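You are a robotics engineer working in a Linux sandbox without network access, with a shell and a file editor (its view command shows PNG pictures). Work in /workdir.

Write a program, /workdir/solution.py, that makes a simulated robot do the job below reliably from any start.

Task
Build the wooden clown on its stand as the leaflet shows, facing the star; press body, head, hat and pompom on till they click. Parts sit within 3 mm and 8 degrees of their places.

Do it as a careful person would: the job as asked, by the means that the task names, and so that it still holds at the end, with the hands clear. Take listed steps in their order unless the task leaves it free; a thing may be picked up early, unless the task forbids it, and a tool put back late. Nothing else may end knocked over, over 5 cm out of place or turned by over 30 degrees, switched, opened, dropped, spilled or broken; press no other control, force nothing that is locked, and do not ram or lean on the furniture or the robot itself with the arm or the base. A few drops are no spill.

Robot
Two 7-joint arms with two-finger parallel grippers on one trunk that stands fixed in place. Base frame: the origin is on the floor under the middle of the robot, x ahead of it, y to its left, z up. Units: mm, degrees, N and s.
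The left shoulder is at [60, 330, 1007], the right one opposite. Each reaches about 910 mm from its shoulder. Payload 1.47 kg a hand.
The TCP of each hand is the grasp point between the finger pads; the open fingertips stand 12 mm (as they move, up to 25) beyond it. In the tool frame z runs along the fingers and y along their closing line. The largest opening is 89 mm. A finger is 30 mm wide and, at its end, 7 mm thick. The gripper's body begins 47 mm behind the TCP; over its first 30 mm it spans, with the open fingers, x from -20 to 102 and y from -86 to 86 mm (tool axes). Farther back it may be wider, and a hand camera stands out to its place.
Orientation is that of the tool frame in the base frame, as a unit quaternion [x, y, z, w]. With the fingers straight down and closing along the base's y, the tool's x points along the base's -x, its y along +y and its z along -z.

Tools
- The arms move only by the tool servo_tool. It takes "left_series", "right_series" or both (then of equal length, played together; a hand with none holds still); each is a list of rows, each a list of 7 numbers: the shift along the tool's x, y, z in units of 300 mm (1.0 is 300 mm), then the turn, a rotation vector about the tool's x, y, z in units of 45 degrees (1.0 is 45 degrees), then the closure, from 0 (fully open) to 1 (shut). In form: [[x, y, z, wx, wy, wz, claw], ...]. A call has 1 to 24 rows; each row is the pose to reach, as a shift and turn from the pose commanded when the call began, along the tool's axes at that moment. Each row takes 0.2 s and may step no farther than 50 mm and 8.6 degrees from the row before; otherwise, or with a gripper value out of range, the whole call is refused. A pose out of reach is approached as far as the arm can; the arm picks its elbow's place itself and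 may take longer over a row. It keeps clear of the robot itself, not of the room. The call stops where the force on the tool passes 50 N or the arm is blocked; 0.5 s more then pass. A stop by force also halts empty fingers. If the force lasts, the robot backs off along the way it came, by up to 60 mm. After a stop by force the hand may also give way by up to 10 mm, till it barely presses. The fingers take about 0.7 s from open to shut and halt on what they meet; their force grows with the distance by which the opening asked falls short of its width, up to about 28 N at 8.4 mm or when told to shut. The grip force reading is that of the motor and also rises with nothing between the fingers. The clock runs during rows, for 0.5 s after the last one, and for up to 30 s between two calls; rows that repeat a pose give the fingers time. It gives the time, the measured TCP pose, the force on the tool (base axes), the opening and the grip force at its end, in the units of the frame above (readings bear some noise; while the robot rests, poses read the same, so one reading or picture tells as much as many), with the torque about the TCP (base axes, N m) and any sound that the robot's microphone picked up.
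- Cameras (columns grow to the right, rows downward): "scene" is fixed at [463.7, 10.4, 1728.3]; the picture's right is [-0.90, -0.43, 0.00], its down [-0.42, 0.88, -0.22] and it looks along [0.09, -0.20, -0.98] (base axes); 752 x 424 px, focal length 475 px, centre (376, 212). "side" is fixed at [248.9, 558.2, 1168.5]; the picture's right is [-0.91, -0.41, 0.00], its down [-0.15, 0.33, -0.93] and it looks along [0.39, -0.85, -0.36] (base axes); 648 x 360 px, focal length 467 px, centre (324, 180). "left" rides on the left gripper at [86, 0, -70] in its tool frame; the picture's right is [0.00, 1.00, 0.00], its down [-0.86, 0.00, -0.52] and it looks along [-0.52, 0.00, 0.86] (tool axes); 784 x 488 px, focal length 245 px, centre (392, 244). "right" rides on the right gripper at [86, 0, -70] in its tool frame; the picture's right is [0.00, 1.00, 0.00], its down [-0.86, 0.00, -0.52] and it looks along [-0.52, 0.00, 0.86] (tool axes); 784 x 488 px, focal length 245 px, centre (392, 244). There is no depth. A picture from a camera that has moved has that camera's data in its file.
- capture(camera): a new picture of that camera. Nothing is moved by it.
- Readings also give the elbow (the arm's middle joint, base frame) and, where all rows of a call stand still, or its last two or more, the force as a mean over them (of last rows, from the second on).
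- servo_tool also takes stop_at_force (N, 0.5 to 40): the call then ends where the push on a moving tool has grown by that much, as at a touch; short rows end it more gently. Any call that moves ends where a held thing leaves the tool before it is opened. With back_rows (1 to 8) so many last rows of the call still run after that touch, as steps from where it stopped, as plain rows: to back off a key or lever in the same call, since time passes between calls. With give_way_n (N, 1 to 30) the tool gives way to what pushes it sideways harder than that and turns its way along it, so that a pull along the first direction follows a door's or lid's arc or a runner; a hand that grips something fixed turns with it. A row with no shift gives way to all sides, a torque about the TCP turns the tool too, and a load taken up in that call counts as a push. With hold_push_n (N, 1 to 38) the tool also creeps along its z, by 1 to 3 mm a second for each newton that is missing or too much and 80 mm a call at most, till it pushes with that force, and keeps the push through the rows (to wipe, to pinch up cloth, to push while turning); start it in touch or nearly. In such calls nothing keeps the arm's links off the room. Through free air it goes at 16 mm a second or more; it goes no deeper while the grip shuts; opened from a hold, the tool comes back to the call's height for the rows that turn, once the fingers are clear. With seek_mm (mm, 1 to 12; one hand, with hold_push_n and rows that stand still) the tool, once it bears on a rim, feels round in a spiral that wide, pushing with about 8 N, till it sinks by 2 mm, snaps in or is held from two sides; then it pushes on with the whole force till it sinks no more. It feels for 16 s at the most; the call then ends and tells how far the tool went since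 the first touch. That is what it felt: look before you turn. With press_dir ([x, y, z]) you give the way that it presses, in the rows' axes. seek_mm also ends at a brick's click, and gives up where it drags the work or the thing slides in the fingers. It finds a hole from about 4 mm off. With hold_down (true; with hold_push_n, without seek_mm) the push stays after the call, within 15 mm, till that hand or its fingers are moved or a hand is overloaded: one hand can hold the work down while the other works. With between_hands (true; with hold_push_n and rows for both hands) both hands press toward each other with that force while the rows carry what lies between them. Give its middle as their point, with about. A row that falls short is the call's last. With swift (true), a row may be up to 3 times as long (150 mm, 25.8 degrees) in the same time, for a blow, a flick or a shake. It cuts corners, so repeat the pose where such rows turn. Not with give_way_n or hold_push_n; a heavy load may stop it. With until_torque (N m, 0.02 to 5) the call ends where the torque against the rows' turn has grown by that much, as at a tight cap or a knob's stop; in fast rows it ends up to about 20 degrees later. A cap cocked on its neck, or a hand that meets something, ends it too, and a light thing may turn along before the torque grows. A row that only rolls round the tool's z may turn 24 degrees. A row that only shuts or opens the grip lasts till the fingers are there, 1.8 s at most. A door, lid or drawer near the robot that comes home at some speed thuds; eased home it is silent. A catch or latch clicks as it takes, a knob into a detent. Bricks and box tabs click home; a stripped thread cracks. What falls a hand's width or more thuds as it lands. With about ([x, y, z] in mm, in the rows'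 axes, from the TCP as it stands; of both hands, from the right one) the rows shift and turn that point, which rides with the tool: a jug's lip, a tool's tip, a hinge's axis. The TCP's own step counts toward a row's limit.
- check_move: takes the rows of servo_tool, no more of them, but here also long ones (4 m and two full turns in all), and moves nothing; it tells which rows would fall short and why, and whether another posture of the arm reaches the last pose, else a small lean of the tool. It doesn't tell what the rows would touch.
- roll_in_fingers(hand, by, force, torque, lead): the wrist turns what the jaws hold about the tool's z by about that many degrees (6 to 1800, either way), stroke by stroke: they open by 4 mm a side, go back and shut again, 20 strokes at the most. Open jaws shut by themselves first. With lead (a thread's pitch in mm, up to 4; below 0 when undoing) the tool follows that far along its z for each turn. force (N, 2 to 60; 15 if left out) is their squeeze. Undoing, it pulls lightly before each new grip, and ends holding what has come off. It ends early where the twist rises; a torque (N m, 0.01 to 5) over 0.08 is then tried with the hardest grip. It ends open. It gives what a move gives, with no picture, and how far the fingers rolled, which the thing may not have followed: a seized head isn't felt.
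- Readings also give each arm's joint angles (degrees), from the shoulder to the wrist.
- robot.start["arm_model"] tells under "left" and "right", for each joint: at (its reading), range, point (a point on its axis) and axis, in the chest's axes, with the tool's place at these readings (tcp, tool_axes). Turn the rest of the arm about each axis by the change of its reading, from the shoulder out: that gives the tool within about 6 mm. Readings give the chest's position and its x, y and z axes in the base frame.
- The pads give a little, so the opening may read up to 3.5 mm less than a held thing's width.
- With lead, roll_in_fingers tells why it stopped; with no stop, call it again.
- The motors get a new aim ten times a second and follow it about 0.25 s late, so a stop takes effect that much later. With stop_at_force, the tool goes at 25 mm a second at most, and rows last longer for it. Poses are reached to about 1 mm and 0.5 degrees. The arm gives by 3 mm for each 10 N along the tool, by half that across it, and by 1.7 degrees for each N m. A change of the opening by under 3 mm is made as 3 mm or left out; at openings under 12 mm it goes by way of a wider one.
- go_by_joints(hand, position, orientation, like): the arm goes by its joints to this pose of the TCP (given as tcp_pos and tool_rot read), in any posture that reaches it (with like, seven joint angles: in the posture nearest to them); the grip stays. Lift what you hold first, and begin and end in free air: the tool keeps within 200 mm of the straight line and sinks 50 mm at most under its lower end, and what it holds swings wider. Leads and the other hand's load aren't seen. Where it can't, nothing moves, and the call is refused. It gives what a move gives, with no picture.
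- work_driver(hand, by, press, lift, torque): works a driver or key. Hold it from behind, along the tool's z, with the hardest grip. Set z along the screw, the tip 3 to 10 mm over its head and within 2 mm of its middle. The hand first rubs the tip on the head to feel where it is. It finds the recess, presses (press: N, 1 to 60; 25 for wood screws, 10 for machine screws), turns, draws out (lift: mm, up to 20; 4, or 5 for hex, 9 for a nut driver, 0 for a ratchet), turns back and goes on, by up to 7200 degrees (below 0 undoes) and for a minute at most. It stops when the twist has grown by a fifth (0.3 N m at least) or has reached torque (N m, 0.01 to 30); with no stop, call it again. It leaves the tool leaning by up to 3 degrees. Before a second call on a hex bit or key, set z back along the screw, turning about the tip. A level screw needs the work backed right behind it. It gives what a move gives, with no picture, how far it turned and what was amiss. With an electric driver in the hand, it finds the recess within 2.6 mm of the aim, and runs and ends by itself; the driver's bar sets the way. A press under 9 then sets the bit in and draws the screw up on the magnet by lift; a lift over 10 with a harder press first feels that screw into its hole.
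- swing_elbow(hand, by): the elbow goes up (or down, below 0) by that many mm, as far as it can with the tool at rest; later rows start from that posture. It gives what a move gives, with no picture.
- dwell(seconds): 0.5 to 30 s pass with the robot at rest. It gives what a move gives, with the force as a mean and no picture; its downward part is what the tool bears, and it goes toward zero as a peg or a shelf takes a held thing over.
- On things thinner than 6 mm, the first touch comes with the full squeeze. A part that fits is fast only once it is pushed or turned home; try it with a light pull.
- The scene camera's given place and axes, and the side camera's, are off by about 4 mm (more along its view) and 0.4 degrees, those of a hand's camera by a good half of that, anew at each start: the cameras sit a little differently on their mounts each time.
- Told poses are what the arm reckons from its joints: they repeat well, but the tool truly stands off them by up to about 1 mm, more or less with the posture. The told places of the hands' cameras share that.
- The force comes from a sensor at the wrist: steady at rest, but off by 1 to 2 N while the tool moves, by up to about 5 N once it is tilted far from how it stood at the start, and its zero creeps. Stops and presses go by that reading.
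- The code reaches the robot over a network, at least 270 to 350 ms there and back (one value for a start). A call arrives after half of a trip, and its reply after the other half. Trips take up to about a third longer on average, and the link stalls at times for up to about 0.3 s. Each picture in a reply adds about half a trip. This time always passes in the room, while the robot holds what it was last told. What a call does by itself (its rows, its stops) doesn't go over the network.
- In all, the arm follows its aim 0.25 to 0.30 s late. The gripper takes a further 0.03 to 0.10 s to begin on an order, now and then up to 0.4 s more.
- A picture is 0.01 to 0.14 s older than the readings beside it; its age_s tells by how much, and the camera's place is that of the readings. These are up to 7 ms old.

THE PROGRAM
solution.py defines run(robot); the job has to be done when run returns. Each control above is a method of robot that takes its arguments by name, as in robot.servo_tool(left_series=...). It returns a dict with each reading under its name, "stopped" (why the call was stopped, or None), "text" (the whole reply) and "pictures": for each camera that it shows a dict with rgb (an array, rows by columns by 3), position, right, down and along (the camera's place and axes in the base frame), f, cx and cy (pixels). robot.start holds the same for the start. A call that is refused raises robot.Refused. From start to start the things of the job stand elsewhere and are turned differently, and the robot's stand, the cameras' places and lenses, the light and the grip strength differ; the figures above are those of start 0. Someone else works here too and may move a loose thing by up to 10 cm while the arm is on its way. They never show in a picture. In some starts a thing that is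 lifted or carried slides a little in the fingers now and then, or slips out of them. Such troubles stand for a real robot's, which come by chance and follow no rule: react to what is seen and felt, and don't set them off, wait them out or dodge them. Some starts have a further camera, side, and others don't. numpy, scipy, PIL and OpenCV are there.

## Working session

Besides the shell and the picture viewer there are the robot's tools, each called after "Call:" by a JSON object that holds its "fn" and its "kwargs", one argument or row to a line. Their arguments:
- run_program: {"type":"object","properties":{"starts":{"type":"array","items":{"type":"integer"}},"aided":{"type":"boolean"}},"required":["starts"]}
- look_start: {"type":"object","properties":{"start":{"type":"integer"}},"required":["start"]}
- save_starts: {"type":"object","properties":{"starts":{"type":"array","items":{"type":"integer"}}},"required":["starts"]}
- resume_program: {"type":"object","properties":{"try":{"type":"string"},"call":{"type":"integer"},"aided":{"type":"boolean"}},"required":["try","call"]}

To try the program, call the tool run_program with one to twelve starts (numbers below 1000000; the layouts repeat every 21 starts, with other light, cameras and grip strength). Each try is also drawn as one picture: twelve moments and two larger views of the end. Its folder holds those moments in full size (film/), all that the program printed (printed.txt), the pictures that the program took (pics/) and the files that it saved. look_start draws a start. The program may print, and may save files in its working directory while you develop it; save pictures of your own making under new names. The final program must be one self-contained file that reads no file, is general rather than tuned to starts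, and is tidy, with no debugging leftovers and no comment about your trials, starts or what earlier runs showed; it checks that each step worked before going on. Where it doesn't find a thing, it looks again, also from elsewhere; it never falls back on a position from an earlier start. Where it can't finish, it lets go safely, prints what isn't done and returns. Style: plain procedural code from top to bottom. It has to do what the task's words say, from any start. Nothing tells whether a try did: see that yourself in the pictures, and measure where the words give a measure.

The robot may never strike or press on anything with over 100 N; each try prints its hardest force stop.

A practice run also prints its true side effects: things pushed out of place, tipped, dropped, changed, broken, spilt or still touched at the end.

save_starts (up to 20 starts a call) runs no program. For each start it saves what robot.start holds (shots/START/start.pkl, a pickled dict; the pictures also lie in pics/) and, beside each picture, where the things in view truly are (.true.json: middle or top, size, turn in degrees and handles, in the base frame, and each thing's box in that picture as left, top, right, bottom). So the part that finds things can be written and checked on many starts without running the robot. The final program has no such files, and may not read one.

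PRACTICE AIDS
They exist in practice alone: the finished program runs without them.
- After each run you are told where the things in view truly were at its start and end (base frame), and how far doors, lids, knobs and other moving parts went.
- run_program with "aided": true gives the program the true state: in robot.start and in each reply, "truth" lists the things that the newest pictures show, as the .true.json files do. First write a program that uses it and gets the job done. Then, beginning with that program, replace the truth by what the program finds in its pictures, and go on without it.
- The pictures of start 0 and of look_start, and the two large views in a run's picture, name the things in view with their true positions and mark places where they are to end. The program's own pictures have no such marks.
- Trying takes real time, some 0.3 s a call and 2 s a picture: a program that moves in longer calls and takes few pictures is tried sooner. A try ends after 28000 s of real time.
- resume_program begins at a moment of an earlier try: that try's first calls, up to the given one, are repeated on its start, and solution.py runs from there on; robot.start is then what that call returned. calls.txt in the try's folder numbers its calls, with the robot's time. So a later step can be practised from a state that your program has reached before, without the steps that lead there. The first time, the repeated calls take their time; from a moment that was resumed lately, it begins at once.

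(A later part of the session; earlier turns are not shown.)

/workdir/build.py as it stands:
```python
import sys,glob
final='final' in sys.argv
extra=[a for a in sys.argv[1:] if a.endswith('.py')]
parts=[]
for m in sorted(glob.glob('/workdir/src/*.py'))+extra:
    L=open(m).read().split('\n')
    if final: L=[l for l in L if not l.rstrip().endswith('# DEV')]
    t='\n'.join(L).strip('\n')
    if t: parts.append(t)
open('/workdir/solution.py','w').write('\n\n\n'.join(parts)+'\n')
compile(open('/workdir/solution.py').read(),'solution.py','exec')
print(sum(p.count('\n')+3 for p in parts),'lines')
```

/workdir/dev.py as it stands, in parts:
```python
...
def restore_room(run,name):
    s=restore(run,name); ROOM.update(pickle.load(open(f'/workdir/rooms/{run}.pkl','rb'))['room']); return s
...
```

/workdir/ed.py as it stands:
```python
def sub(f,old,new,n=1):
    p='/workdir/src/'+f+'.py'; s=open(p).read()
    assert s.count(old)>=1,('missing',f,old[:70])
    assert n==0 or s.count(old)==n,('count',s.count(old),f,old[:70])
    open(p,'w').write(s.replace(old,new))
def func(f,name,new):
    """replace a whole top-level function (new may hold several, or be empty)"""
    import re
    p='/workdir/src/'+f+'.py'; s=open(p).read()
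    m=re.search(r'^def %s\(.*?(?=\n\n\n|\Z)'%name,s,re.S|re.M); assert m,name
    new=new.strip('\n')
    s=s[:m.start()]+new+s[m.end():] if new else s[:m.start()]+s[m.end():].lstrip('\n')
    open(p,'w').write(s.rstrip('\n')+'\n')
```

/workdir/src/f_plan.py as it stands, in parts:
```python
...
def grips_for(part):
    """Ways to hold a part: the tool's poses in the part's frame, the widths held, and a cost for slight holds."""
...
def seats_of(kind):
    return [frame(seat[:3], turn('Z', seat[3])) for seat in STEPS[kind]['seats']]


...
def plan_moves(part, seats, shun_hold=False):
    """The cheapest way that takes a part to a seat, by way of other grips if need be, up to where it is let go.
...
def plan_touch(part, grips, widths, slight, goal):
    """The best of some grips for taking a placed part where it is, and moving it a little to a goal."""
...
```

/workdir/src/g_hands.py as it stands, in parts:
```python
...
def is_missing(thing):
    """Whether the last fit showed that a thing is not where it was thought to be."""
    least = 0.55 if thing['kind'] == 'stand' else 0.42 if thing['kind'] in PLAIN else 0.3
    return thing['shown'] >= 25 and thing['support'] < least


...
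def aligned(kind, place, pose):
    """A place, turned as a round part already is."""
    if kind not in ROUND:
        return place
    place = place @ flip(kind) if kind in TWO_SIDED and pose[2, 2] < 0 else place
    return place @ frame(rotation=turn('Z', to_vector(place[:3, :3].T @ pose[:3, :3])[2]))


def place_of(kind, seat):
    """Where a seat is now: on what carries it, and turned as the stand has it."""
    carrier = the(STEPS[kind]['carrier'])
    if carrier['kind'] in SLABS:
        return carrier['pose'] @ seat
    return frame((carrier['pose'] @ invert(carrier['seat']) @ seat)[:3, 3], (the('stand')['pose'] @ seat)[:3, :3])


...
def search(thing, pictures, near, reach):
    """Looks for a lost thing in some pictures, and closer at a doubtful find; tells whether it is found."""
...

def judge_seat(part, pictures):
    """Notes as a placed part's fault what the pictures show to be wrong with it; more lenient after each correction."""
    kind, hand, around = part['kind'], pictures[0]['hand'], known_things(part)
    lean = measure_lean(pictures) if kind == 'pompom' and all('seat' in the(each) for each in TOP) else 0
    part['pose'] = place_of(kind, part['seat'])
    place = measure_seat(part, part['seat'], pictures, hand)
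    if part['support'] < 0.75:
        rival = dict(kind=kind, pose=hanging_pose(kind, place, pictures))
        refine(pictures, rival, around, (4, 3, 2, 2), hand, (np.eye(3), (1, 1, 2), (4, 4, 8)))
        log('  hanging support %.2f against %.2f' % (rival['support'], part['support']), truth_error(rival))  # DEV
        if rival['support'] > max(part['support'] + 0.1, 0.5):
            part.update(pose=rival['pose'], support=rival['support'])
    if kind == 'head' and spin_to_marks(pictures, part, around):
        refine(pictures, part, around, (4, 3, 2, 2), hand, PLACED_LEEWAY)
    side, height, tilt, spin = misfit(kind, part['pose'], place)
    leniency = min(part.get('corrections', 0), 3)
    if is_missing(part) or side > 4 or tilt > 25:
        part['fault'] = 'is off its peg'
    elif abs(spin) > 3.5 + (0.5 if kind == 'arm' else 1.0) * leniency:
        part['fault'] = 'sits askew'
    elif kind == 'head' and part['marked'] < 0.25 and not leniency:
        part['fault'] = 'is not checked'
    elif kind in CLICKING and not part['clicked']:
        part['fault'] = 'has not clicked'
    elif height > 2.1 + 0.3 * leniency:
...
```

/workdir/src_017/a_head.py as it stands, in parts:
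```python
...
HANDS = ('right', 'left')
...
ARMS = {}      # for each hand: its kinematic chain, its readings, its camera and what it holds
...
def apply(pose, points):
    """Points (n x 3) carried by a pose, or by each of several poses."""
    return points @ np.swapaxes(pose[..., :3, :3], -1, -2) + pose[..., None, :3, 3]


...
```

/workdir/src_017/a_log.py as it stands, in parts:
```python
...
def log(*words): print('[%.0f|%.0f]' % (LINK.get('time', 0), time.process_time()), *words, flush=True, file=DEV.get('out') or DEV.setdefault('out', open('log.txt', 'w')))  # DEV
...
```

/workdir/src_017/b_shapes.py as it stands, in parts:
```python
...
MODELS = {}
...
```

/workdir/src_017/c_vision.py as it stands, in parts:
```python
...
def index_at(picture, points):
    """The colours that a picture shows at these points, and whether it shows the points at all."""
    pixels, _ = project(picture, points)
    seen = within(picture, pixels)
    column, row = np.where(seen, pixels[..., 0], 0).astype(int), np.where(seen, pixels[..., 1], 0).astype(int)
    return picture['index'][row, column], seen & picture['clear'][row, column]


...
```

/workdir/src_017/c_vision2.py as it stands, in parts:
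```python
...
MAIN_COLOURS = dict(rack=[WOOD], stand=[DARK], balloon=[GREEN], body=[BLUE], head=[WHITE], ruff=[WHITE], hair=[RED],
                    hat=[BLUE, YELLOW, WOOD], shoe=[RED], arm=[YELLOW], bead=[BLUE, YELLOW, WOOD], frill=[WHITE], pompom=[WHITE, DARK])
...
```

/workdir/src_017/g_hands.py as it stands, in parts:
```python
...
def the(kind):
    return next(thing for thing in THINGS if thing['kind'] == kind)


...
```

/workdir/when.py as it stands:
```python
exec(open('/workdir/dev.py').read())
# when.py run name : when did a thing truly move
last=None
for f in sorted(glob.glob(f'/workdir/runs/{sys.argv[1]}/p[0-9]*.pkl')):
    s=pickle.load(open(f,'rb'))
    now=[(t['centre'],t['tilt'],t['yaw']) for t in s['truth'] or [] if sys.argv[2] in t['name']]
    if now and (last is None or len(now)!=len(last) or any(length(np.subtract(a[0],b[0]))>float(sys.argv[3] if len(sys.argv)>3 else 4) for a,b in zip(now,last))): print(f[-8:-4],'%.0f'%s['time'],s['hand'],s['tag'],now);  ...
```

```bash
cd /workdir && cat > /tmp/e.py <<'E'
from ed import *
sub('g_hands',"""def judge_seat(""",'''def tip_is_bare(place, pictures):
    """Whether the pictures show the tip of the hat at the place where the pompom should cover it."""
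    points, shares = apply(place, np.mgrid[-1:2:2, -1:2:2, 0:5:2].reshape(3, -1).T), []
    for picture in pictures:
        index, seen = index_at(picture, points)
        shares += list(MODELS['colours'][index[seen]][:, MAIN_COLOURS['hat']].sum(1))
    return sum(shares) > 0.35 * len(shares)


def judge_seat(''')
sub('g_hands',"    if is_missing(part) or side > 4 or tilt > 25:","    if (tip_is_bare(place, pictures) if kind == 'pompom' else is_missing(part)) or side > 4 or tilt > 25:")
E
./py /tmp/e.py; cat > /tmp/t1.py <<'E'
from dev import *
s=restore_room('017_start14','p247')
for h in HANDS: ARMS[h]['joints']=ARMS[h]['parked']; ARMS[h]['load']=None
part=the('balloon')
seats=[place_of('balloon',s) for s in seats_of('balloon')]
t0=time.time()
print([(m['action'],m['hand'],m['width']) for m in plan_moves(part,seats)],time.time()-t0)
hat=the('hat'); t0=time.time()
m=plan_touch(hat,*grips_for(hat),aligned('hat',the('stand')['pose']@hat['seat'],hat['pose'])); print(time.time()-t0)
E
./py /tmp/t1.py; ./py build.py; cp -r src src_018
```

```text
[0|29] plan balloon right total 8.7 first 0.9 grips 436 145
[('pick', 'right', np.float64(26.7)), ('pass', 'left', np.float64(4.9)), ('mount', 'left', np.float64(4.9))] 27.712389945983887
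[0|32] plan touch hat left cost 4.5 tilt 89
2.979466676712036
2865 lines
```

Call:
{"fn": "run_program", "kwargs": {
  "starts": [31,35,37,41,34,39,24,28],
  "aided": true
}}

```text
start 31: the program ran to its end; ended at 1416 s after 780 calls; force stops 0; side effects: none; picture: runs/018_start31/film.png
truly, at the start (base frame, mm): doll stand middle [698.0, -131.0, 777.0], turned -89.0 degrees; clown shoe middle [577.0, -15.0, 747.0], turned -2.0 degrees; ankle frill middle [563.0, -169.0, 744.0], turned 151.0 degrees; striped leg bead middle [522.0, -66.0, 752.0], turned -155.0 degrees; clown arm middle [715.0, 70.0, 750.0], turned 127.0 degrees; clown shoe middle [544.0, -218.0, 747.0], turned -102.0 degrees; ankle frill middle [597.0, -88.0, 744.0], turned -163.0 degrees; striped leg bead middle [806.0, -165.0, 752.0], turned -71.0 degrees; clown arm middle [646.0, 143.0, 757.0], turned -36.0 degrees; neck ruff middle [725.0, -369.0, 744.0], turned -32.0 degrees; yarn hair ring middle [742.0, -237.0, 744.0], turned 69.0 degrees; wooden balloon middle [725.0, 117.0, 801.0], turned -90.0 degrees; clown body middle [819.0, -14.0, 759.0], turned 102.0 degrees; clown head middle [531.0, -317.0, 756.0], turned 96.0 degrees; clown hat middle [643.0, -262.0, 756.0], turned -94.0 degrees; pompom middle [646.0, 197.0, 748.0], turned -110.0 degrees
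truly, at the end (base frame, mm): doll stand middle [699.0, -130.0, 777.0], turned -88.0 degrees; clown shoe middle [689.0, -145.0, 760.0], turned -89.0 degrees; ankle frill middle [698.0, -115.0, 771.0], turned 134.0 degrees; striped leg bead middle [699.0, -115.0, 787.0], turned -160.0 degrees; clown arm middle [698.0, -93.0, 840.0], turned 90.0 degrees; clown shoe middle [688.0, -115.0, 760.0], turned -89.0 degrees; ankle frill middle [699.0, -145.0, 771.0], turned -54.0 degrees; striped leg bead middle [699.0, -145.0, 787.0], turned 21.0 degrees; clown arm middle [700.0, -168.0, 840.0], turned -88.0 degrees; neck ruff middle [698.0, -130.0, 857.0], turned 72.0 degrees; yarn hair ring middle [742.0, -237.0, 744.0], turned 69.0 degrees; wooden balloon middle [725.0, 117.0, 801.0], turned -90.0 degrees; clown body middle [699.0, -130.0, 837.0], turned -88.0 degrees; clown head middle [523.0, -122.0, 770.0], turned 171.0 degrees; clown hat middle [643.0, -262.0, 756.0], turned -94.0 degrees; pompom middle [646.0, 197.0, 748.0], turned -110.0 degrees
the right hand got no hold of the arm
the arm has slid in the fingers
the head is not seen in the right hand
the right arm does not reach
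the right arm does not reach
the right arm does not reach
the right arm does not reach
the right arm does not reach
the right arm does not reach
the right arm does not reach
the right arm does not reach
the right arm does not reach
the right arm does not reach
the right arm does not reach
the right arm does not reach
the right arm does not reach
the right arm does not reach
the right arm does not reach
the right arm does not reach
the right arm does not reach
the right arm does not reach
the right arm does not reach
the right arm does not reach
the right arm does not reach
the right arm does not reach
the right arm does not reach
the right arm does not reach
not done: the balloon is not mounted
not done: the head is not mounted
not done: the hair is not mounted
not done: the pompom is not mounted
not done: the hat is not mounted
the clown is not finished

start 35: the program ran to its end; ended at 595 s after 343 calls; force stops 0; side effects: none; picture: runs/018_start35/film.png
truly, at the start (base frame, mm): doll stand middle [683.0, -47.0, 777.0], turned -1.0 degrees; clown shoe middle [800.0, -13.0, 747.0], turned 53.0 degrees; ankle frill middle [566.0, 57.0, 744.0], turned 85.0 degrees; striped leg bead middle [542.0, 210.0, 752.0], turned -62.0 degrees; clown arm middle [582.0, 113.0, 757.0], turned 100.0 degrees; clown shoe middle [520.0, 74.0, 747.0], turned -171.0 degrees; ankle frill middle [562.0, -62.0, 744.0], turned -31.0 degrees; striped leg bead middle [569.0, 3.0, 752.0], turned 166.0 degrees; clown arm middle [663.0, 160.0, 752.0], turned -10.0 degrees; neck ruff middle [750.0, -272.0, 744.0], turned 125.0 degrees; yarn hair ring middle [733.0, -183.0, 744.0], turned 23.0 degrees; wooden balloon middle [725.0, 117.0, 801.0], turned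 -90.0 degrees; clown body middle [615.0, -153.0, 759.0], turned 114.0 degrees; clown head middle [812.0, 101.0, 756.0], turned 47.0 degrees; clown hat middle [692.0, -346.0, 756.0], turned 130.0 degrees; pompom middle [826.0, -118.0, 748.0], turned 77.0 degrees
truly, at the end (base frame, mm): doll stand middle [683.0, -47.0, 777.0], turned -1.0 degrees; clown shoe middle [668.0, -56.0, 761.0], turned -1.0 degrees; ankle frill middle [566.0, 57.0, 744.0], turned 85.0 degrees; striped leg bead middle [542.0, 210.0, 752.0], turned -62.0 degrees; clown arm middle [582.0, 113.0, 757.0], turned 100.0 degrees; clown shoe middle [697.0, -57.0, 761.0], turned -2.0 degrees; ankle frill middle [562.0, -62.0, 744.0], turned -31.0 degrees; striped leg bead middle [569.0, 3.0, 752.0], turned 166.0 degrees; clown arm middle [663.0, 160.0, 752.0], turned -10.0 degrees; neck ruff middle [750.0, -272.0, 744.0], turned 125.0 degrees; yarn hair ring middle [733.0, -183.0, 744.0], turned 23.0 degrees; wooden balloon middle [725.0, 117.0, 801.0], turned -90.0 degrees; clown body middle [615.0, -153.0, 759.0], turned 114.0 degrees; clown head middle [812.0, 101.0, 756.0], turned 47.0 degrees; clown hat middle [692.0, -346.0, 756.0], turned 130.0 degrees; pompom middle [826.0, -118.0, 748.0], turned 77.0 degrees
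the frill is nowhere to be seen
the frill is nowhere to be seen
the frill is nowhere to be seen
not done: the balloon is not mounted
not done: the body is not mounted
not done: the head is not mounted
not done: the ruff is not mounted
not done: the hair is not mounted
not done: the hat is not mounted
not done: the arm is not mounted
not done: the bead is not mounted
not done: the bead is not mounted
not done: the pompom is not mounted
not done: the arm is not mounted
not done: the frill is not mounted
not done: the frill is not mounted
the clown is not finished

start 37: the program ran to its end; ended at 792 s after 433 calls; force stops 0; side effects: none; picture: runs/018_start37/film.png
truly, at the start (base frame, mm): doll stand middle [697.0, -9.0, 777.0], turned -94.0 degrees; clown shoe middle [540.0, 28.0, 747.0], turned -29.0 degrees; ankle frill middle [810.0, 207.0, 744.0], turned -77.0 degrees; striped leg bead middle [551.0, -54.0, 752.0], turned -32.0 degrees; clown arm middle [746.0, -33.0, 751.0], turned -92.0 degrees; clown shoe middle [734.0, -120.0, 747.0], turned -157.0 degrees; ankle frill middle [645.0, -347.0, 744.0], turned 74.0 degrees; striped leg bead middle [563.0, 206.0, 752.0], turned -29.0 degrees; clown arm middle [800.0, -183.0, 748.0], turned -21.0 degrees; neck ruff middle [767.0, -210.0, 744.0], turned 103.0 degrees; yarn hair ring middle [644.0, -246.0, 744.0], turned -81.0 degrees; wooden balloon middle [725.0, 117.0, 801.0], turned -90.0 degrees; clown body middle [758.0, -343.0, 759.0], turned -49.0 degrees; clown head middle [639.0, -107.0, 756.0], turned 50.0 degrees; clown hat middle [540.0, -123.0, 756.0], turned 13.0 degrees; pompom middle [574.0, -305.0, 748.0], turned 149.0 degrees
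truly, at the end (base frame, mm): doll stand middle [696.0, -9.0, 777.0], turned -94.0 degrees; clown shoe middle [685.0, -23.0, 761.0], turned -94.0 degrees; ankle frill middle [810.0, 207.0, 744.0], turned -77.0 degrees; striped leg bead middle [603.0, -45.0, 752.0], turned -32.0 degrees; clown arm middle [551.0, -211.0, 751.0], turned -95.0 degrees; clown shoe middle [168.0, 20.0, 52.0], turned -44.0 degrees; ankle frill middle [645.0, -347.0, 744.0], turned 74.0 degrees; striped leg bead middle [563.0, 206.0, 752.0], turned -29.0 degrees; clown arm middle [800.0, -183.0, 748.0], turned -21.0 degrees; neck ruff middle [767.0, -210.0, 744.0], turned 103.0 degrees; yarn hair ring middle [644.0, -246.0, 744.0], turned -81.0 degrees; wooden balloon middle [725.0, 117.0, 801.0], turned -90.0 degrees; clown body middle [758.0, -343.0, 759.0], turned -49.0 degrees; clown head middle [639.0, -107.0, 756.0], turned 50.0 degrees; clown hat middle [540.0, -123.0, 756.0], turned 13.0 degrees; pompom middle [574.0, -305.0, 748.0], turned 149.0 degrees
the shoe slipped out of the right hand
the shoe is nowhere to be seen
no hand gets at the shoe
the shoe is not where it was
the shoe is nowhere to be seen
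the shoe is nowhere to be seen
not done: the balloon is not mounted
not done: the body is not mounted
not done: the head is not mounted
not done: the ruff is not mounted
not done: the hair is not mounted
not done: the hat is not mounted
not done: the shoe is not mounted
not done: the arm is not mounted
not done: the arm is not mounted
not done: the bead is not mounted
not done: the bead is not mounted
not done: the frill is not mounted
not done: the frill is not mounted
not done: the pompom is not mounted
the clown is not finished

start 41: the program ran to its end; ended at 1660 s after 974 calls; force stops 0; side effects: none; picture: runs/018_start41/film.png
truly, at the start (base frame, mm): doll stand middle [703.0, -6.0, 777.0], turned -180.0 degrees; clown shoe middle [692.0, -290.0, 747.0], turned 58.0 degrees; ankle frill middle [613.0, -188.0, 744.0], turned 169.0 degrees; striped leg bead middle [682.0, 182.0, 752.0], turned 55.0 degrees; clown arm middle [605.0, 187.0, 745.0], turned 75.0 degrees; clown shoe middle [646.0, -366.0, 747.0], turned -6.0 degrees; ankle frill middle [678.0, -100.0, 744.0], turned 98.0 degrees; striped leg bead middle [804.0, 134.0, 752.0], turned -25.0 degrees; clown arm middle [790.0, 33.0, 750.0], turned -28.0 degrees; neck ruff middle [558.0, 28.0, 744.0], turned 19.0 degrees; yarn hair ring middle [740.0, -118.0, 744.0], turned -171.0 degrees; wooden balloon middle [725.0, 117.0, 801.0], turned -90.0 degrees; clown body middle [580.0, -67.0, 759.0], turned -147.0 degrees; clown head middle [762.0, -182.0, 756.0], turned 32.0 degrees; clown hat middle [583.0, -279.0, 756.0], turned 169.0 degrees; pompom middle [663.0, -164.0, 748.0], turned 103.0 degrees
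truly, at the end (base frame, mm): doll stand middle [709.0, -5.0, 777.0], turned -179.0 degrees; clown shoe middle [694.0, 4.0, 760.0], turned -180.0 degrees; ankle frill middle [724.0, -5.0, 771.0], turned 149.0 degrees; striped leg bead middle [695.0, -5.0, 787.0], turned 22.0 degrees; clown arm middle [747.0, -4.0, 840.0], turned 3.0 degrees; clown shoe middle [724.0, 6.0, 760.0], turned -179.0 degrees; ankle frill middle [694.0, -6.0, 771.0], turned 4.0 degrees; striped leg bead middle [724.0, -5.0, 787.0], turned 60.0 degrees; clown arm middle [672.0, -6.0, 840.0], turned -177.0 degrees; neck ruff middle [709.0, -6.0, 857.0], turned 17.0 degrees; yarn hair ring middle [710.0, -5.0, 905.0], turned -64.0 degrees; wooden balloon middle [664.0, -36.0, 800.0], turned -17.0 degrees; clown body middle [709.0, -5.0, 837.0], turned -179.0 degrees; clown head middle [709.0, -2.0, 891.0], turned -178.0 degrees; clown hat middle [710.0, -5.0, 926.0], turned -90.0 degrees; pompom middle [710.0, -5.0, 943.0], turned 66.0 degrees
the clown is built

start 34: the program ran to its end; ended at 1848 s after 1089 calls; force stops 0; side effects: none; picture: runs/018_start34/film.png
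truly, at the start (base frame, mm): doll stand middle [678.0, 11.0, 777.0], turned 176.0 degrees; clown shoe middle [796.0, 135.0, 747.0], turned -128.0 degrees; ankle frill middle [796.0, -9.0, 744.0], turned 1.0 degrees; striped leg bead middle [755.0, -221.0, 752.0], turned 61.0 degrees; clown arm middle [613.0, 35.0, 747.0], turned 71.0 degrees; clown shoe middle [629.0, -106.0, 747.0], turned -19.0 degrees; ankle frill middle [664.0, -184.0, 744.0], turned 58.0 degrees; striped leg bead middle [568.0, -147.0, 752.0], turned -83.0 degrees; clown arm middle [628.0, 109.0, 758.0], turned 97.0 degrees; neck ruff middle [677.0, -353.0, 744.0], turned -8.0 degrees; yarn hair ring middle [749.0, -138.0, 744.0], turned 62.0 degrees; wooden balloon middle [725.0, 117.0, 801.0], turned -90.0 degrees; clown body middle [582.0, -223.0, 759.0], turned -172.0 degrees; clown head middle [754.0, -329.0, 756.0], turned -135.0 degrees; clown hat middle [608.0, -364.0, 756.0], turned 15.0 degrees; pompom middle [559.0, -42.0, 748.0], turned -47.0 degrees
truly, at the end (base frame, mm): doll stand middle [677.0, 11.0, 777.0], turned 177.0 degrees; clown shoe middle [663.0, 22.0, 760.0], turned 176.0 degrees; ankle frill middle [692.0, 10.0, 771.0], turned -31.0 degrees; striped leg bead middle [692.0, 10.0, 787.0], turned 65.0 degrees; clown arm middle [715.0, 9.0, 840.0], turned -3.0 degrees; clown shoe middle [693.0, 21.0, 760.0], turned 177.0 degrees; ankle frill middle [663.0, 12.0, 771.0], turned 69.0 degrees; striped leg bead middle [663.0, 12.0, 787.0], turned 155.0 degrees; clown arm middle [640.0, 13.0, 840.0], turned 179.0 degrees; neck ruff middle [678.0, 11.0, 857.0], turned -40.0 degrees; yarn hair ring middle [677.0, 11.0, 905.0], turned -24.0 degrees; wooden balloon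 middle [638.0, -12.0, 800.0], turned -48.0 degrees; clown body middle [677.0, 11.0, 837.0], turned 177.0 degrees; clown head middle [677.0, 14.0, 891.0], turned 176.0 degrees; clown hat middle [677.0, 11.0, 926.0], turned 134.0 degrees; pompom middle [677.0, 11.0, 943.0], turned -34.0 degrees
the left hand got no hold of the shoe
the shoe is not where it was
the arm has slid in the fingers
the clown is built

start 39: the program ran to its end; ended at 1963 s after 1124 calls; force stops 0; side effects: none; picture: runs/018_start39/film.png
truly, at the start (base frame, mm): doll stand middle [672.0, -6.0, 777.0], turned -96.0 degrees; clown shoe middle [704.0, -259.0, 747.0], turned 84.0 degrees; ankle frill middle [529.0, -69.0, 744.0], turned 40.0 degrees; striped leg bead middle [582.0, -52.0, 752.0], turned 17.0 degrees; clown arm middle [648.0, 221.0, 745.0], turned 169.0 degrees; clown shoe middle [793.0, 151.0, 747.0], turned 73.0 degrees; ankle frill middle [757.0, -61.0, 744.0], turned 99.0 degrees; striped leg bead middle [665.0, -117.0, 752.0], turned -91.0 degrees; clown arm middle [759.0, -4.0, 745.0], turned -18.0 degrees; neck ruff middle [570.0, -140.0, 744.0], turned 11.0 degrees; yarn hair ring middle [760.0, -144.0, 744.0], turned -125.0 degrees; wooden balloon middle [725.0, 117.0, 801.0], turned -90.0 degrees; clown body middle [607.0, -223.0, 759.0], turned 94.0 degrees; clown head middle [674.0, -381.0, 756.0], turned -157.0 degrees; clown hat middle [615.0, -332.0, 756.0], turned 68.0 degrees; pompom middle [540.0, 13.0, 748.0], turned -135.0 degrees
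truly, at the end (base frame, mm): doll stand middle [673.0, -4.0, 777.0], turned -96.0 degrees; clown shoe middle [662.0, -18.0, 760.0], turned -96.0 degrees; ankle frill middle [675.0, 11.0, 771.0], turned 62.0 degrees; striped leg bead middle [675.0, 11.0, 787.0], turned -13.0 degrees; clown arm middle [677.0, 34.0, 840.0], turned 85.0 degrees; clown shoe middle [665.0, 12.0, 760.0], turned -96.0 degrees; ankle frill middle [672.0, -18.0, 771.0], turned -9.0 degrees; striped leg bead middle [671.0, -18.0, 787.0], turned -46.0 degrees; clown arm middle [670.0, -41.0, 840.0], turned -95.0 degrees; neck ruff middle [673.0, -4.0, 857.0], turned -16.0 degrees; yarn hair ring middle [673.0, -3.0, 905.0], turned -142.0 degrees; wooden balloon middle [693.0, -49.0, 800.0], turned 13.0 degrees; clown body middle [673.0, -4.0, 837.0], turned -96.0 degrees; clown head middle [671.0, -3.0, 891.0], turned -95.0 degrees; clown hat middle [673.0, -3.0, 926.0], turned -171.0 degrees; pompom middle [674.0, -3.0, 943.0], turned 158.0 degrees
the arm has slid in the fingers
the arm has slid in the fingers
the arm has slid in the fingers
the left hand got no hold of the arm
the arm has slid in the fingers
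the arm has slid in the fingers
the arm missed its peg
the clown is built

start 24: the program ran to its end; ended at 1940 s after 1090 calls; force stops 0; side effects: none; picture: runs/018_start24/film.png
truly, at the start (base frame, mm): doll stand middle [700.0, -95.0, 777.0], turned -90.0 degrees; clown shoe middle [631.0, -101.0, 747.0], turned 0.0 degrees; ankle frill middle [499.0, -104.0, 744.0], turned 89.0 degrees; striped leg bead middle [550.0, -195.0, 752.0], turned 173.0 degrees; clown arm middle [573.0, 175.0, 745.0], turned 116.0 degrees; clown shoe middle [777.0, 5.0, 747.0], turned 13.0 degrees; ankle frill middle [790.0, -111.0, 744.0], turned 124.0 degrees; striped leg bead middle [698.0, -230.0, 752.0], turned 25.0 degrees; clown arm middle [610.0, 106.0, 747.0], turned -3.0 degrees; neck ruff middle [688.0, -403.0, 744.0], turned -39.0 degrees; yarn hair ring middle [759.0, -294.0, 744.0], turned -136.0 degrees; wooden balloon middle [725.0, 67.0, 801.0], turned -90.0 degrees; clown body middle [571.0, -117.0, 759.0], turned 178.0 degrees; clown head middle [776.0, -229.0, 756.0], turned -41.0 degrees; clown hat middle [616.0, -296.0, 756.0], turned -162.0 degrees; pompom middle [764.0, -372.0, 748.0], turned 48.0 degrees
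truly, at the end (base frame, mm): doll stand middle [702.0, -90.0, 777.0], turned -92.0 degrees; clown shoe middle [691.0, -105.0, 760.0], turned -93.0 degrees; ankle frill middle [702.0, -76.0, 771.0], turned 95.0 degrees; striped leg bead middle [702.0, -75.0, 787.0], turned -128.0 degrees; clown arm middle [703.0, -53.0, 840.0], turned 87.0 degrees; clown shoe middle [692.0, -75.0, 760.0], turned -92.0 degrees; ankle frill middle [701.0, -105.0, 771.0], turned 53.0 degrees; striped leg bead middle [701.0, -105.0, 787.0], turned 57.0 degrees; clown arm middle [700.0, -128.0, 840.0], turned -94.0 degrees; neck ruff middle [702.0, -90.0, 857.0], turned -44.0 degrees; yarn hair ring middle [702.0, -91.0, 905.0], turned -104.0 degrees; wooden balloon middle [732.0, -129.0, 800.0], turned 14.0 degrees; clown body middle [702.0, -90.0, 837.0], turned -92.0 degrees; clown head middle [699.0, -90.0, 891.0], turned -90.0 degrees; clown hat middle [702.0, -91.0, 926.0], turned -29.0 degrees; pompom middle [702.0, -91.0, 943.0], turned 134.0 degrees
the head has slid in the fingers
the clown is built

start 28: the program ran to its end; ended at 2233 s after 1288 calls; force stops 0; side effects: none; picture: runs/018_start28/film.png
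truly, at the start (base frame, mm): doll stand middle [631.0, -70.0, 777.0], turned 158.0 degrees; clown shoe middle [518.0, -112.0, 747.0], turned -65.0 degrees; ankle frill middle [632.0, -171.0, 744.0], turned -98.0 degrees; striped leg bead middle [592.0, 30.0, 752.0], turned -10.0 degrees; clown arm middle [530.0, 112.0, 745.0], turned -9.0 degrees; clown shoe middle [768.0, -54.0, 747.0], turned -170.0 degrees; ankle frill middle [755.0, -305.0, 744.0], turned 45.0 degrees; striped leg bead middle [781.0, -168.0, 752.0], turned -26.0 degrees; clown arm middle [639.0, 124.0, 750.0], turned 70.0 degrees; neck ruff middle [527.0, -270.0, 744.0], turned -81.0 degrees; yarn hair ring middle [539.0, -342.0, 744.0], turned -176.0 degrees; wooden balloon middle [725.0, 67.0, 801.0], turned -90.0 degrees; clown body middle [790.0, 21.0, 759.0], turned -2.0 degrees; clown head middle [606.0, -265.0, 756.0], turned 174.0 degrees; clown hat middle [705.0, -173.0, 756.0], turned 108.0 degrees; pompom middle [715.0, -390.0, 748.0], turned -99.0 degrees
truly, at the end (base frame, mm): doll stand middle [632.0, -72.0, 777.0], turned 158.0 degrees; clown shoe middle [650.0, -69.0, 760.0], turned 158.0 degrees; ankle frill middle [646.0, -78.0, 771.0], turned 168.0 degrees; striped leg bead middle [618.0, -67.0, 787.0], turned -153.0 degrees; clown arm middle [667.0, -86.0, 840.0], turned -23.0 degrees; clown shoe middle [622.0, -58.0, 760.0], turned 155.0 degrees; ankle frill middle [618.0, -67.0, 771.0], turned 48.0 degrees; striped leg bead middle [645.0, -78.0, 787.0], turned -48.0 degrees; clown arm middle [598.0, -57.0, 840.0], turned 155.0 degrees; neck ruff middle [631.0, -72.0, 857.0], turned -88.0 degrees; yarn hair ring middle [633.0, -72.0, 905.0], turned 155.0 degrees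; wooden balloon middle [583.0, -80.0, 800.0], turned -74.0 degrees; clown body middle [632.0, -72.0, 837.0], turned 158.0 degrees; clown head middle [633.0, -69.0, 891.0], turned 158.0 degrees; clown hat middle [632.0, -72.0, 926.0], turned -125.0 degrees; pompom middle [632.0, -72.0, 943.0], turned -13.0 degrees
the arm has slid in the fingers
the arm has slid in the fingers
the arm slipped out of the right hand
the arm has slid in the fingers
the arm missed its peg
the arm has slid in the fingers
the head has slid in the fingers
the balloon missed its peg
the clown is built
```

```bash
cd /workdir && ./lg 018_start31 1 1230 1420 | grep -v -E "route|spin " | cut -c1-200 | head -32; echo; ./lg 018_start35 1 90 600 | grep -v -E "route|spin |fitted|hold |line up" | cut -c1-250 | head -30
```

```text
[1233|189] fitted ruff 0.87/158 <err [ 0.7 -0.2 -0.7] tilt 0/1 yaw 0> stand 0.93/196 <err [-0.3 -0.2 -0.2] tilt 0/0 yaw -0> body 0.74/140 <err [-0.1 -0.3 -0.7] tilt 1/0 yaw 0> 
[1264|193] inspected head score 1.11 <err [-13.8 -3.3 13.8] tilt 34/116 yaw 160>
[1264|194] plan head right total 3.0 first 2.5 grips 1586 112
[1264|194] == head pick right tilt 34 width 46.4
[1277|194] still there? head support 0.65 of 125 moved [-0.2 -0. -0. ] [-0.2 -0.2 -0.9] <err [-14. -3.2 13.7] tilt 34/116 yaw 159>
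[1284|194] gripped head opening 44.9 of 46.4
[1286|194] hold head 1 support 0.30 of 140 score 0.58 shift [-0.5 -0. -0.1] turn [-0.1 0.1 0. ] <err [-13.7 -3.3 13.8] tilt 34/116 yaw 159> marked 0.00
[1289|194] == head mount right tilt 0 width 46.4
[1297|195] still there? stand support 0.88 of 66 moved [0.2 0.2 0. ] [ 0. 0. -0.] <err [-0.1 -0. -0.2] tilt 0/0 yaw -0>
[1316|197] hold head 3 support 0.18 of 253 score 0.29 shift [-0.5 0.1 -0.1] turn [ 0.3 -0. 0.1] <err [-3.4 -3.8 19.7] tilt 1/149 yaw 171> marked 0.25
[1345|199] SETBACK the head is not seen in the right hand
[1359|205] found again head [ 523.2 -123.7 761.4] score 1.66 <err [ 0.6 0.6 -0.5] tilt 0/0 yaw -0>
[1382|208] inspected head score 1.64 <err [ 0.6 0.5 -0.6] tilt 0/0 yaw -1>
[1382|210] plan head right total 0.6 first inf grips 1474 384
[1382|210] == head pick right tilt 45 width 46.4
[1382|210] SETBACK the right arm does not reach
[1382|211] plan head right total 0.6 first inf grips 1474 384
[1382|211] == head pick right tilt 45 width 46.4
[1382|211] SETBACK the right arm does not reach
[1382|213] plan head right total 0.6 first inf grips 1474 384
[1382|213] == head pick right tilt 45 width 46.4
[1382|213] SETBACK the right arm does not reach
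[1382|215] plan head right total 0.6 first inf grips 1474 384
[1382|215] == head pick right tilt 45 width 46.4
[1382|215] SETBACK the right arm does not reach
[1382|217] plan head right total 0.6 first inf grips 1474 384
[1382|217] == head pick right tilt 45 width 46.4
[1382|217] SETBACK the right arm does not reach
[1382|219] plan head right total 0.6 first inf grips 1474 384
[1382|219] == head pick right tilt 45 width 46.4
[1382|219] SETBACK the right arm does not reach
[1382|221] plan head right total 0.6 first inf grips 1474 384

[99|39] room 490.0 -488.0 854.0 clutter 4889 found 15 rack 1.79 stand 1.50 balloon 1.87 body 1.63 head 1.41 ruff 1.56 hair 1.92 hat 1.17 shoe 1.74 shoe 1.70 arm 1.60 bead 1.25 bead 1.24 pompom 1.68 arm 1.61 frill 0.00 frill 0.00
[99|51] plan shoe left total 11.9 first 1.2 grips 768 125
[99|51] == shoe pick left tilt 30 width 20.8
[138|51] still there? shoe support 0.80 of 97 moved [-0.5 0.1 -0. ] [0. 0. 0.3] <err [-0.1 0.8 -0.3] tilt 0/0 yaw 0>
[146|51] gripped shoe opening 20.8 of 20.8
[148|52] == shoe set down left tilt 30 width 20.8
[163|52] still there? shoe support 0.90 of 97 moved [ 0.3 -0.3 -0. ] [0. 0. 0.9] <err [ 0.3 0.1 -0.5] tilt 0/0 yaw -0>
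[163|53] plan shoe right total 3.6 first 1.6 grips 768 32
[163|53] == shoe pick right tilt 0 width 23.0
[178|53] still there? shoe support 0.94 of 93 moved [ 0.1 -0.6 -0.1] [-0. 0. 0.8] <err [ 0.4 -0.5 -0.5] tilt 0/0 yaw 1>
[183|53] gripped shoe opening 22.8 of 23.0
[186|54] == shoe mount right tilt 0 width 23.0
[191|54] still there? stand support 0.92 of 212 moved [ 0.1 -0.2 -0. ] [-0. -0. 0.] <err [ 0.1 0. -0.6] tilt 0/0 yaw -0>
[212|56] entered at tap 0
[221|58] plan shoe right total 6.2 first 4.1 grips 768 32
[221|58] == shoe pick right tilt 0 width 40.9
[237|59] still there? shoe support 0.95 of 92 moved [ 1.1 0.2 -0.1] [ 0. 0. -0.7] <err [ 1.1 0.3 -0.3] tilt 0/0 yaw -0>
[243|59] gripped shoe opening 40.8 of 40.9
[245|59] == shoe mount right tilt 0 width 40.9
[254|59] still there? stand support 0.88 of 153 moved [-0.2 -0.5 0. ] [ 0. -0. -0.3] <err [-0.3 -0.7 -0.7] tilt 0/0 yaw -0>
[282|62] entered at tap 0
[386|70] inspected frill score -0.24 <err [ -65.3 -393.3 6.9] tilt 80/0 yaw 0>
[386|70] SETBACK the frill is nowhere to be seen
[470|75] inspected frill score 0.09 <err [ -75.1 -403.8 -0. ] tilt 0/0 yaw 0>
[491|76] inspected frill score -0.04 <err [ -70.7 -373. 18.2] tilt 118/0 yaw 0>
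[491|76] SETBACK the frill is nowhere to be seen
[574|80] inspected frill score -0.07 <err [ -71. -373.7 9.9] tilt 160/0 yaw 0>
[588|82] inspected frill score 0.44 <err [ -77. -407.2 15.1] tilt 40/0 yaw 0>
[588|82] SETBACK the frill is nowhere to be seen
```

```bash
cd /workdir && ./lg 018_start37 1 90 420 | grep -v -E "route|spin |fitted|line up" | cut -c1-200 | head -42
```

```text
[100|36] room 490.0 -488.0 852.0 clutter 4295 found 17 rack 1.88 stand 1.47 balloon 1.89 body 1.62 head 1.61 ruff 1.63 hair 1.92 hat 1.32 shoe 1.77 shoe 1.73 arm 1.72 arm 1.66 bead 1.24 bead 1.21 fril
[100|41] aside arm limit inf cost 4.3
[157|45] inspected arm score 1.51 <err [ 1.1 -0.6 -0.8] tilt 136/136 yaw -0>
[157|47] aside arm limit inf cost 4.1
[157|47] == arm pick right tilt 14 width 53.8
[169|47] still there? arm support 0.81 of 124 moved [-0.3 0. 0.1] [-0.5 0.1 -0.2] <err [ 0.8 -0.5 -0.7] tilt 136/136 yaw -1>
[176|47] gripped arm opening 52.1 of 53.8
[178|47] hold arm 1 support 0.80 of 161 score 1.32 shift [ 1. 0.5 -0.4] turn [ 1.4 -2.8 -1.6] <err [ 1.5 -0.7 0.2] tilt 139/137 yaw 1> LOOSE marked 0.74
[178|47] == arm set down right tilt 14 width 53.8
[186|48] hold arm 1 support 0.68 of 162 score 1.24 shift [-0.5 0.1 0.5] turn [-0.7 -0.3 0.2] <err [ 0.9 -1.1 0.1] tilt 137/135 yaw 1> marked 0.62
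[195|48] still there? arm support 0.85 of 126 moved [-0.9 -0.4 -0. ] [-0.4 0.2 -2.1] <err [ 0.5 -1.2 -0.5] tilt 136/137 yaw 0>
[195|49] plan shoe right total 3.6 first 1.6 grips 768 27
[195|49] == shoe pick right tilt 0 width 23.0
[203|49] still there? shoe support 0.94 of 97 moved [-0.3 0.2 -0. ] [-0. -0. 1.] <err [-0.2 0.2 -0.4] tilt 0/0 yaw 1>
[209|49] gripped shoe opening 22.9 of 23.0
[211|50] hold shoe 1 support 0.93 of 118 score 1.54 shift [ 0.1 -0. -0.1] turn [-0.2 -1.7 0.3] <err [0.3 0.9 0.2] tilt 2/0 yaw -0> 
[211|50] == shoe mount right tilt 0 width 23.0
[218|50] HEARD thud
[218|50] SETBACK the shoe slipped out of the right hand
[231|51] hanging support 0.13 against 0.09 <err [146.9 -56.6 70.1] tilt 3/0 yaw -36>
[341|62] inspected shoe score 0.59 <err [ 31.9 238.2 -0.5] tilt 0/0 yaw 32>
[341|62] SETBACK the shoe is nowhere to be seen
[361|64] hanging support 0.10 against 0.09 <err [153. -43.8 15.6] tilt 8/0 yaw -138>
[404|69] inspected shoe score 1.73 <err [ 0.7 -0.3 -0.4] tilt 0/0 yaw -0>
[404|69] found again shoe [541. 28.3 745.8] score 1.73 <err [ 0.7 -0.3 -0.4] tilt 0/0 yaw -0>
[404|90] SETBACK no hand gets at the shoe
```

```bash
cd /workdir && ./lg 018_start37 2 209 222 | cut -c1-160 | grep -v -E "rival|hold"; ./py when.py 018_start37 "clown shoe" | head -8 | cut -c1-150;  ./py when.py 018_start37 "striped leg bead" | head -4 | cut -c1-150; grep -h -B4 -E "HEARD thud" runs/01[5-8]_*/log.txt | grep -E "hop|glide|thud" | cut -c1-110 | tail -42
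```

```text
[209|49] glide right [ 729.6 -110.1 766.4] err [-0.1 -0.5 -0.8] F [ 0.1 0.2 -0.1] w 22.9 
[209|49] gripped shoe opening 22.9 of 23.0
[211|49] glide right [ 729.7 -110.2 801.8] err [ 0.1 -0.1 0.4] F [ 0. 0. -0.1] w 22.9 
[211|50] picture p021 right shoe pick
[211|50] == shoe mount right tilt 0 width 23.0
[211|50] route right by [0, np.int32(7), np.int32(1)] of 136 tries 3
[215|50] hop right [675.2 -22.7 922.4] q [26. 51. 0. 49. 0. 80. 31.] dq [-1. 0. 2. -0. -2. 0. 1.] stopped (right hand): the held thing left the tool; the comman
[218|50] HEARD thud
[218|50] SETBACK the shoe slipped out of the right hand
[221|50] hop right [680. -70.4 825.6] q [ 46. 39. -20. 101. -77. 28. -35.] dq [-1. -0. 1. -0. -0. 1. -0.] None
[222|50] watch right no. 0 cost 3.5 range 105 slope 64 azimuth -13
[222|50] picture p022 right shoe mount
[222|51] route right by [0, np.int32(41), np.int32(3), np.int32(1)] of 48 tries 14
p001 14 right  [([540.0, 28.0, 747.0], 0, -29.0), ([734.0, -120.0, 747.0], 0, -157.0)]
p021 211 right shoe pick [([540.0, 28.0, 747.0], 0, -29.0), ([734.0, -121.0, 782.0], 0, -156.0)]
p022 222 right shoe mount [([540.0, 28.0, 747.0], 0, -29.0), ([168.0, 20.0, 52.0], 179, -44.0)]
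p054 479 right shoe pick [([540.0, 28.0, 782.0], 0, -29.0), ([168.0, 20.0, 52.0], 179, -44.0)]
p055 485 right shoe set down [([687.0, -175.0, 782.0], 2, 1.0), ([168.0, 20.0, 52.0], 179, -44.0)]
p056 494 right shoe set down [([687.0, -174.0, 747.0], 0, 1.0), ([168.0, 20.0, 52.0], 179, -44.0)]
p058 507 right shoe pick [([687.0, -174.0, 781.0], 0, 0.0), ([168.0, 20.0, 52.0], 179, -44.0)]
p059 514 right shoe mount [([686.0, -24.0, 835.0], 0, -96.0), ([168.0, 20.0, 52.0], 179, -44.0)]
p001 14 right  [([551.0, -54.0, 752.0], 0, -32.0), ([563.0, 206.0, 752.0], 0, -29.0)]
p050 436 left shoe mount [([603.0, -45.0, 752.0], 0, -32.0), ([563.0, 206.0, 752.0], 0, -29.0)]
```

```bash
cd /workdir && cat > drops.py <<'E'
import sys,glob,pickle,re,numpy as np
K={'shoe':'clown shoe','frill':'ankle frill','bead':'striped leg bead','body':'clown body','arm':'clown arm','ruff':'neck ruff','head':'clown head','hair':'yarn hair ring','hat':'clown hat','pompom':'pompom','balloon':'wooden balloon'}
for run in sys.argv[1:]:
  for r in sorted(glob.glob(f'runs/{run}*')):
    try: L=open(r+'/log.txt').read().split('\n')
    except OSError: continue
    for i,l in enumerate(L):
        m=re.search(r'SETBACK the (\w+) (slipped out of|is not seen in) the (\w+)',l)
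        if not m: continue
        moves=[x for x in L[max(0,i-40):i] if re.search(r'\] (hop|glide) '+m[3],x)]
        mv=next((x for x in moves[::-1] if 'left the tool' in x),moves[-1] if moves else '')
        tag=next(x for x in L[i::-1] if '==' in x).split('==')[1].split('tilt')
        f=next((x for x in L[i:] if re.search('found again '+m[1]+'|SEAT '+m[1],x)),'')
        print(r[5:],l.split('|')[0][1:],m[2][:7],tag[0],re.sub(r' +',' ',' '.join(tag[1:]))[:16],'|',re.sub(r' +',' ',re.search(r'(hop|glide) \w+ (\[.*?\])',mv)[0]) if mv else '','LEFT'*('left the tool' in mv),'->',re.sub(r' +',' ',f.split('] ',1)[-1])[:42])
E
./py drops.py 014 015 016 017 018
```

```text
015_start10 2168 is not   pompom mount right   90 width 17.0 | glide right [ 547.4 -163.6 813.8]  -> found again pompom [ 557.5 -170.1 747. ] s
015_start10 2252 slipped  pompom pick right   16 width 17.0 | glide right [ 554.9 -165. 790.7] LEFT -> found again pompom [ 560.2 -153.8 747.7] s
015_start12 214 slipped  shoe set down right   30 width 20.8 | hop right [762.2 -17.2 965.1] LEFT -> found again shoe [800.5 39.4 747.3] score 
015_start3 1711 slipped  pompom mount right   90 width 17.0 | glide right [ 695. -113.3 947.3] LEFT -> SEAT pompom side 2.8 height 2.7 tilt 0.1 s
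015_start7 164 slipped  shoe mount right   28 width 48.9 | glide right [621.6 -56.6 845.8] LEFT -> SEAT shoe side 0.6 height -1.3 tilt 0.2 sp
015_start8 876 slipped  arm mount left   28 width 13.6 | hop left [690.1 -5.4 892.7] LEFT -> SEAT arm side 0.7 height -1.5 tilt 0.4 spi
016_start10 691 is not   arm pick left   12 width 24.0 | glide left [613.8 -1.9 814.5]  -> found again arm [600.1 -13.9 746. ] score 
016_start11 571 is not   body pick left   19 width 64.0 | glide left [ 649.5 -139.8 822.4]  -> found again body [ 645.1 -179.7 758.7] sco
016_start11 802 slipped  balloon mount right   45 width 26.7 | hop right [666.6 2.7 941.9]  -> found again balloon [726.8 126.6 823.7] sc
016_start12 1110 slipped  head pick left   49 width 46.4 | glide left [ 555.6 -285.4 809.5] LEFT -> found again head [ 510.2 -271.4 761.3] sco
016_start13 742 slipped  arm pass left   23 width 13.6 | glide left [ 607.3 -120.3 866.4]  -> found again arm [ 775.1 -193.3 747.6] scor
016_start13 1684 slipped  balloon mount right   46 width 4.9 | glide right [696.5 117.7 882.7] LEFT -> found again balloon [727.6 114.1 823.9] sc
016_start3 967 slipped  arm mount right   18 width 13.6 | hop right [691.3 -44. 926. ] LEFT -> found again arm [ 639.1 -141.9 747.8] scor
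016_start3 1894 slipped  balloon mount right   60 width 4.9 | hop right [ 700.5 -334.3 960.5] LEFT -> found again balloon [ 737.8 -420.4 751. ] 
017_start10 900 slipped  arm mount right   32 width 13.6 | glide right [694.4 -62.6 881.4]  -> SEAT arm side 2.7 height 1.2 tilt 1.8 spin
017_start10 1690 is not   hair mount right   30 width 44.0 | glide right [ 559.9 -187.8 844.1]  -> found again hair [ 559.5 -188.1 761.8] sco
017_start10 1964 slipped  pompom mount right   45 width 17.0 | glide right [ 691.5 -135.4 986. ]  -> SEAT pompom side 1.3 height 1.1 tilt 0.1 s
017_start10 2400 slipped  pompom mount right   105 width 17.0 | glide right [ 681.1 -112.6 940.3]  -> SEAT pompom side 4.1 height 0.4 tilt 0.2 s
017_start17 300 slipped  shoe mount right   0 width 23.0 | glide right [678.1 -30.1 809.5] LEFT -> SEAT shoe side 1.1 height -0.9 tilt 0.1 sp
017_start17 948 slipped  bead mount right   15 width 25.6 | hop right [701.6 -70. 873.6] LEFT -> found again bead [572.4 199.1 751.8] score
017_start18 191 slipped  shoe pick left   18 width 22.0 | glide left [788.4 158.6 782.6] LEFT -> found again shoe [790.4 139.5 745.7] score
018_start28 867 slipped  arm pass left   38 width 13.6 | hop right [ 619.6 -146.5 930.3] LEFT -> found again arm [ 754.1 -149.8 747. ] scor
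018_start31 1345 is not   head mount right   0 width 46.4 | glide right [573.7 -85.3 836.5]  -> found again head [ 523.2 -123.7 761.4] sco
018_start37 218 slipped  shoe mount right   0 width 23.0 | hop right [675.2 -22.7 922.4] LEFT -> SEAT shoe side 0.0 height -0.1 tilt 0.1 sp
```

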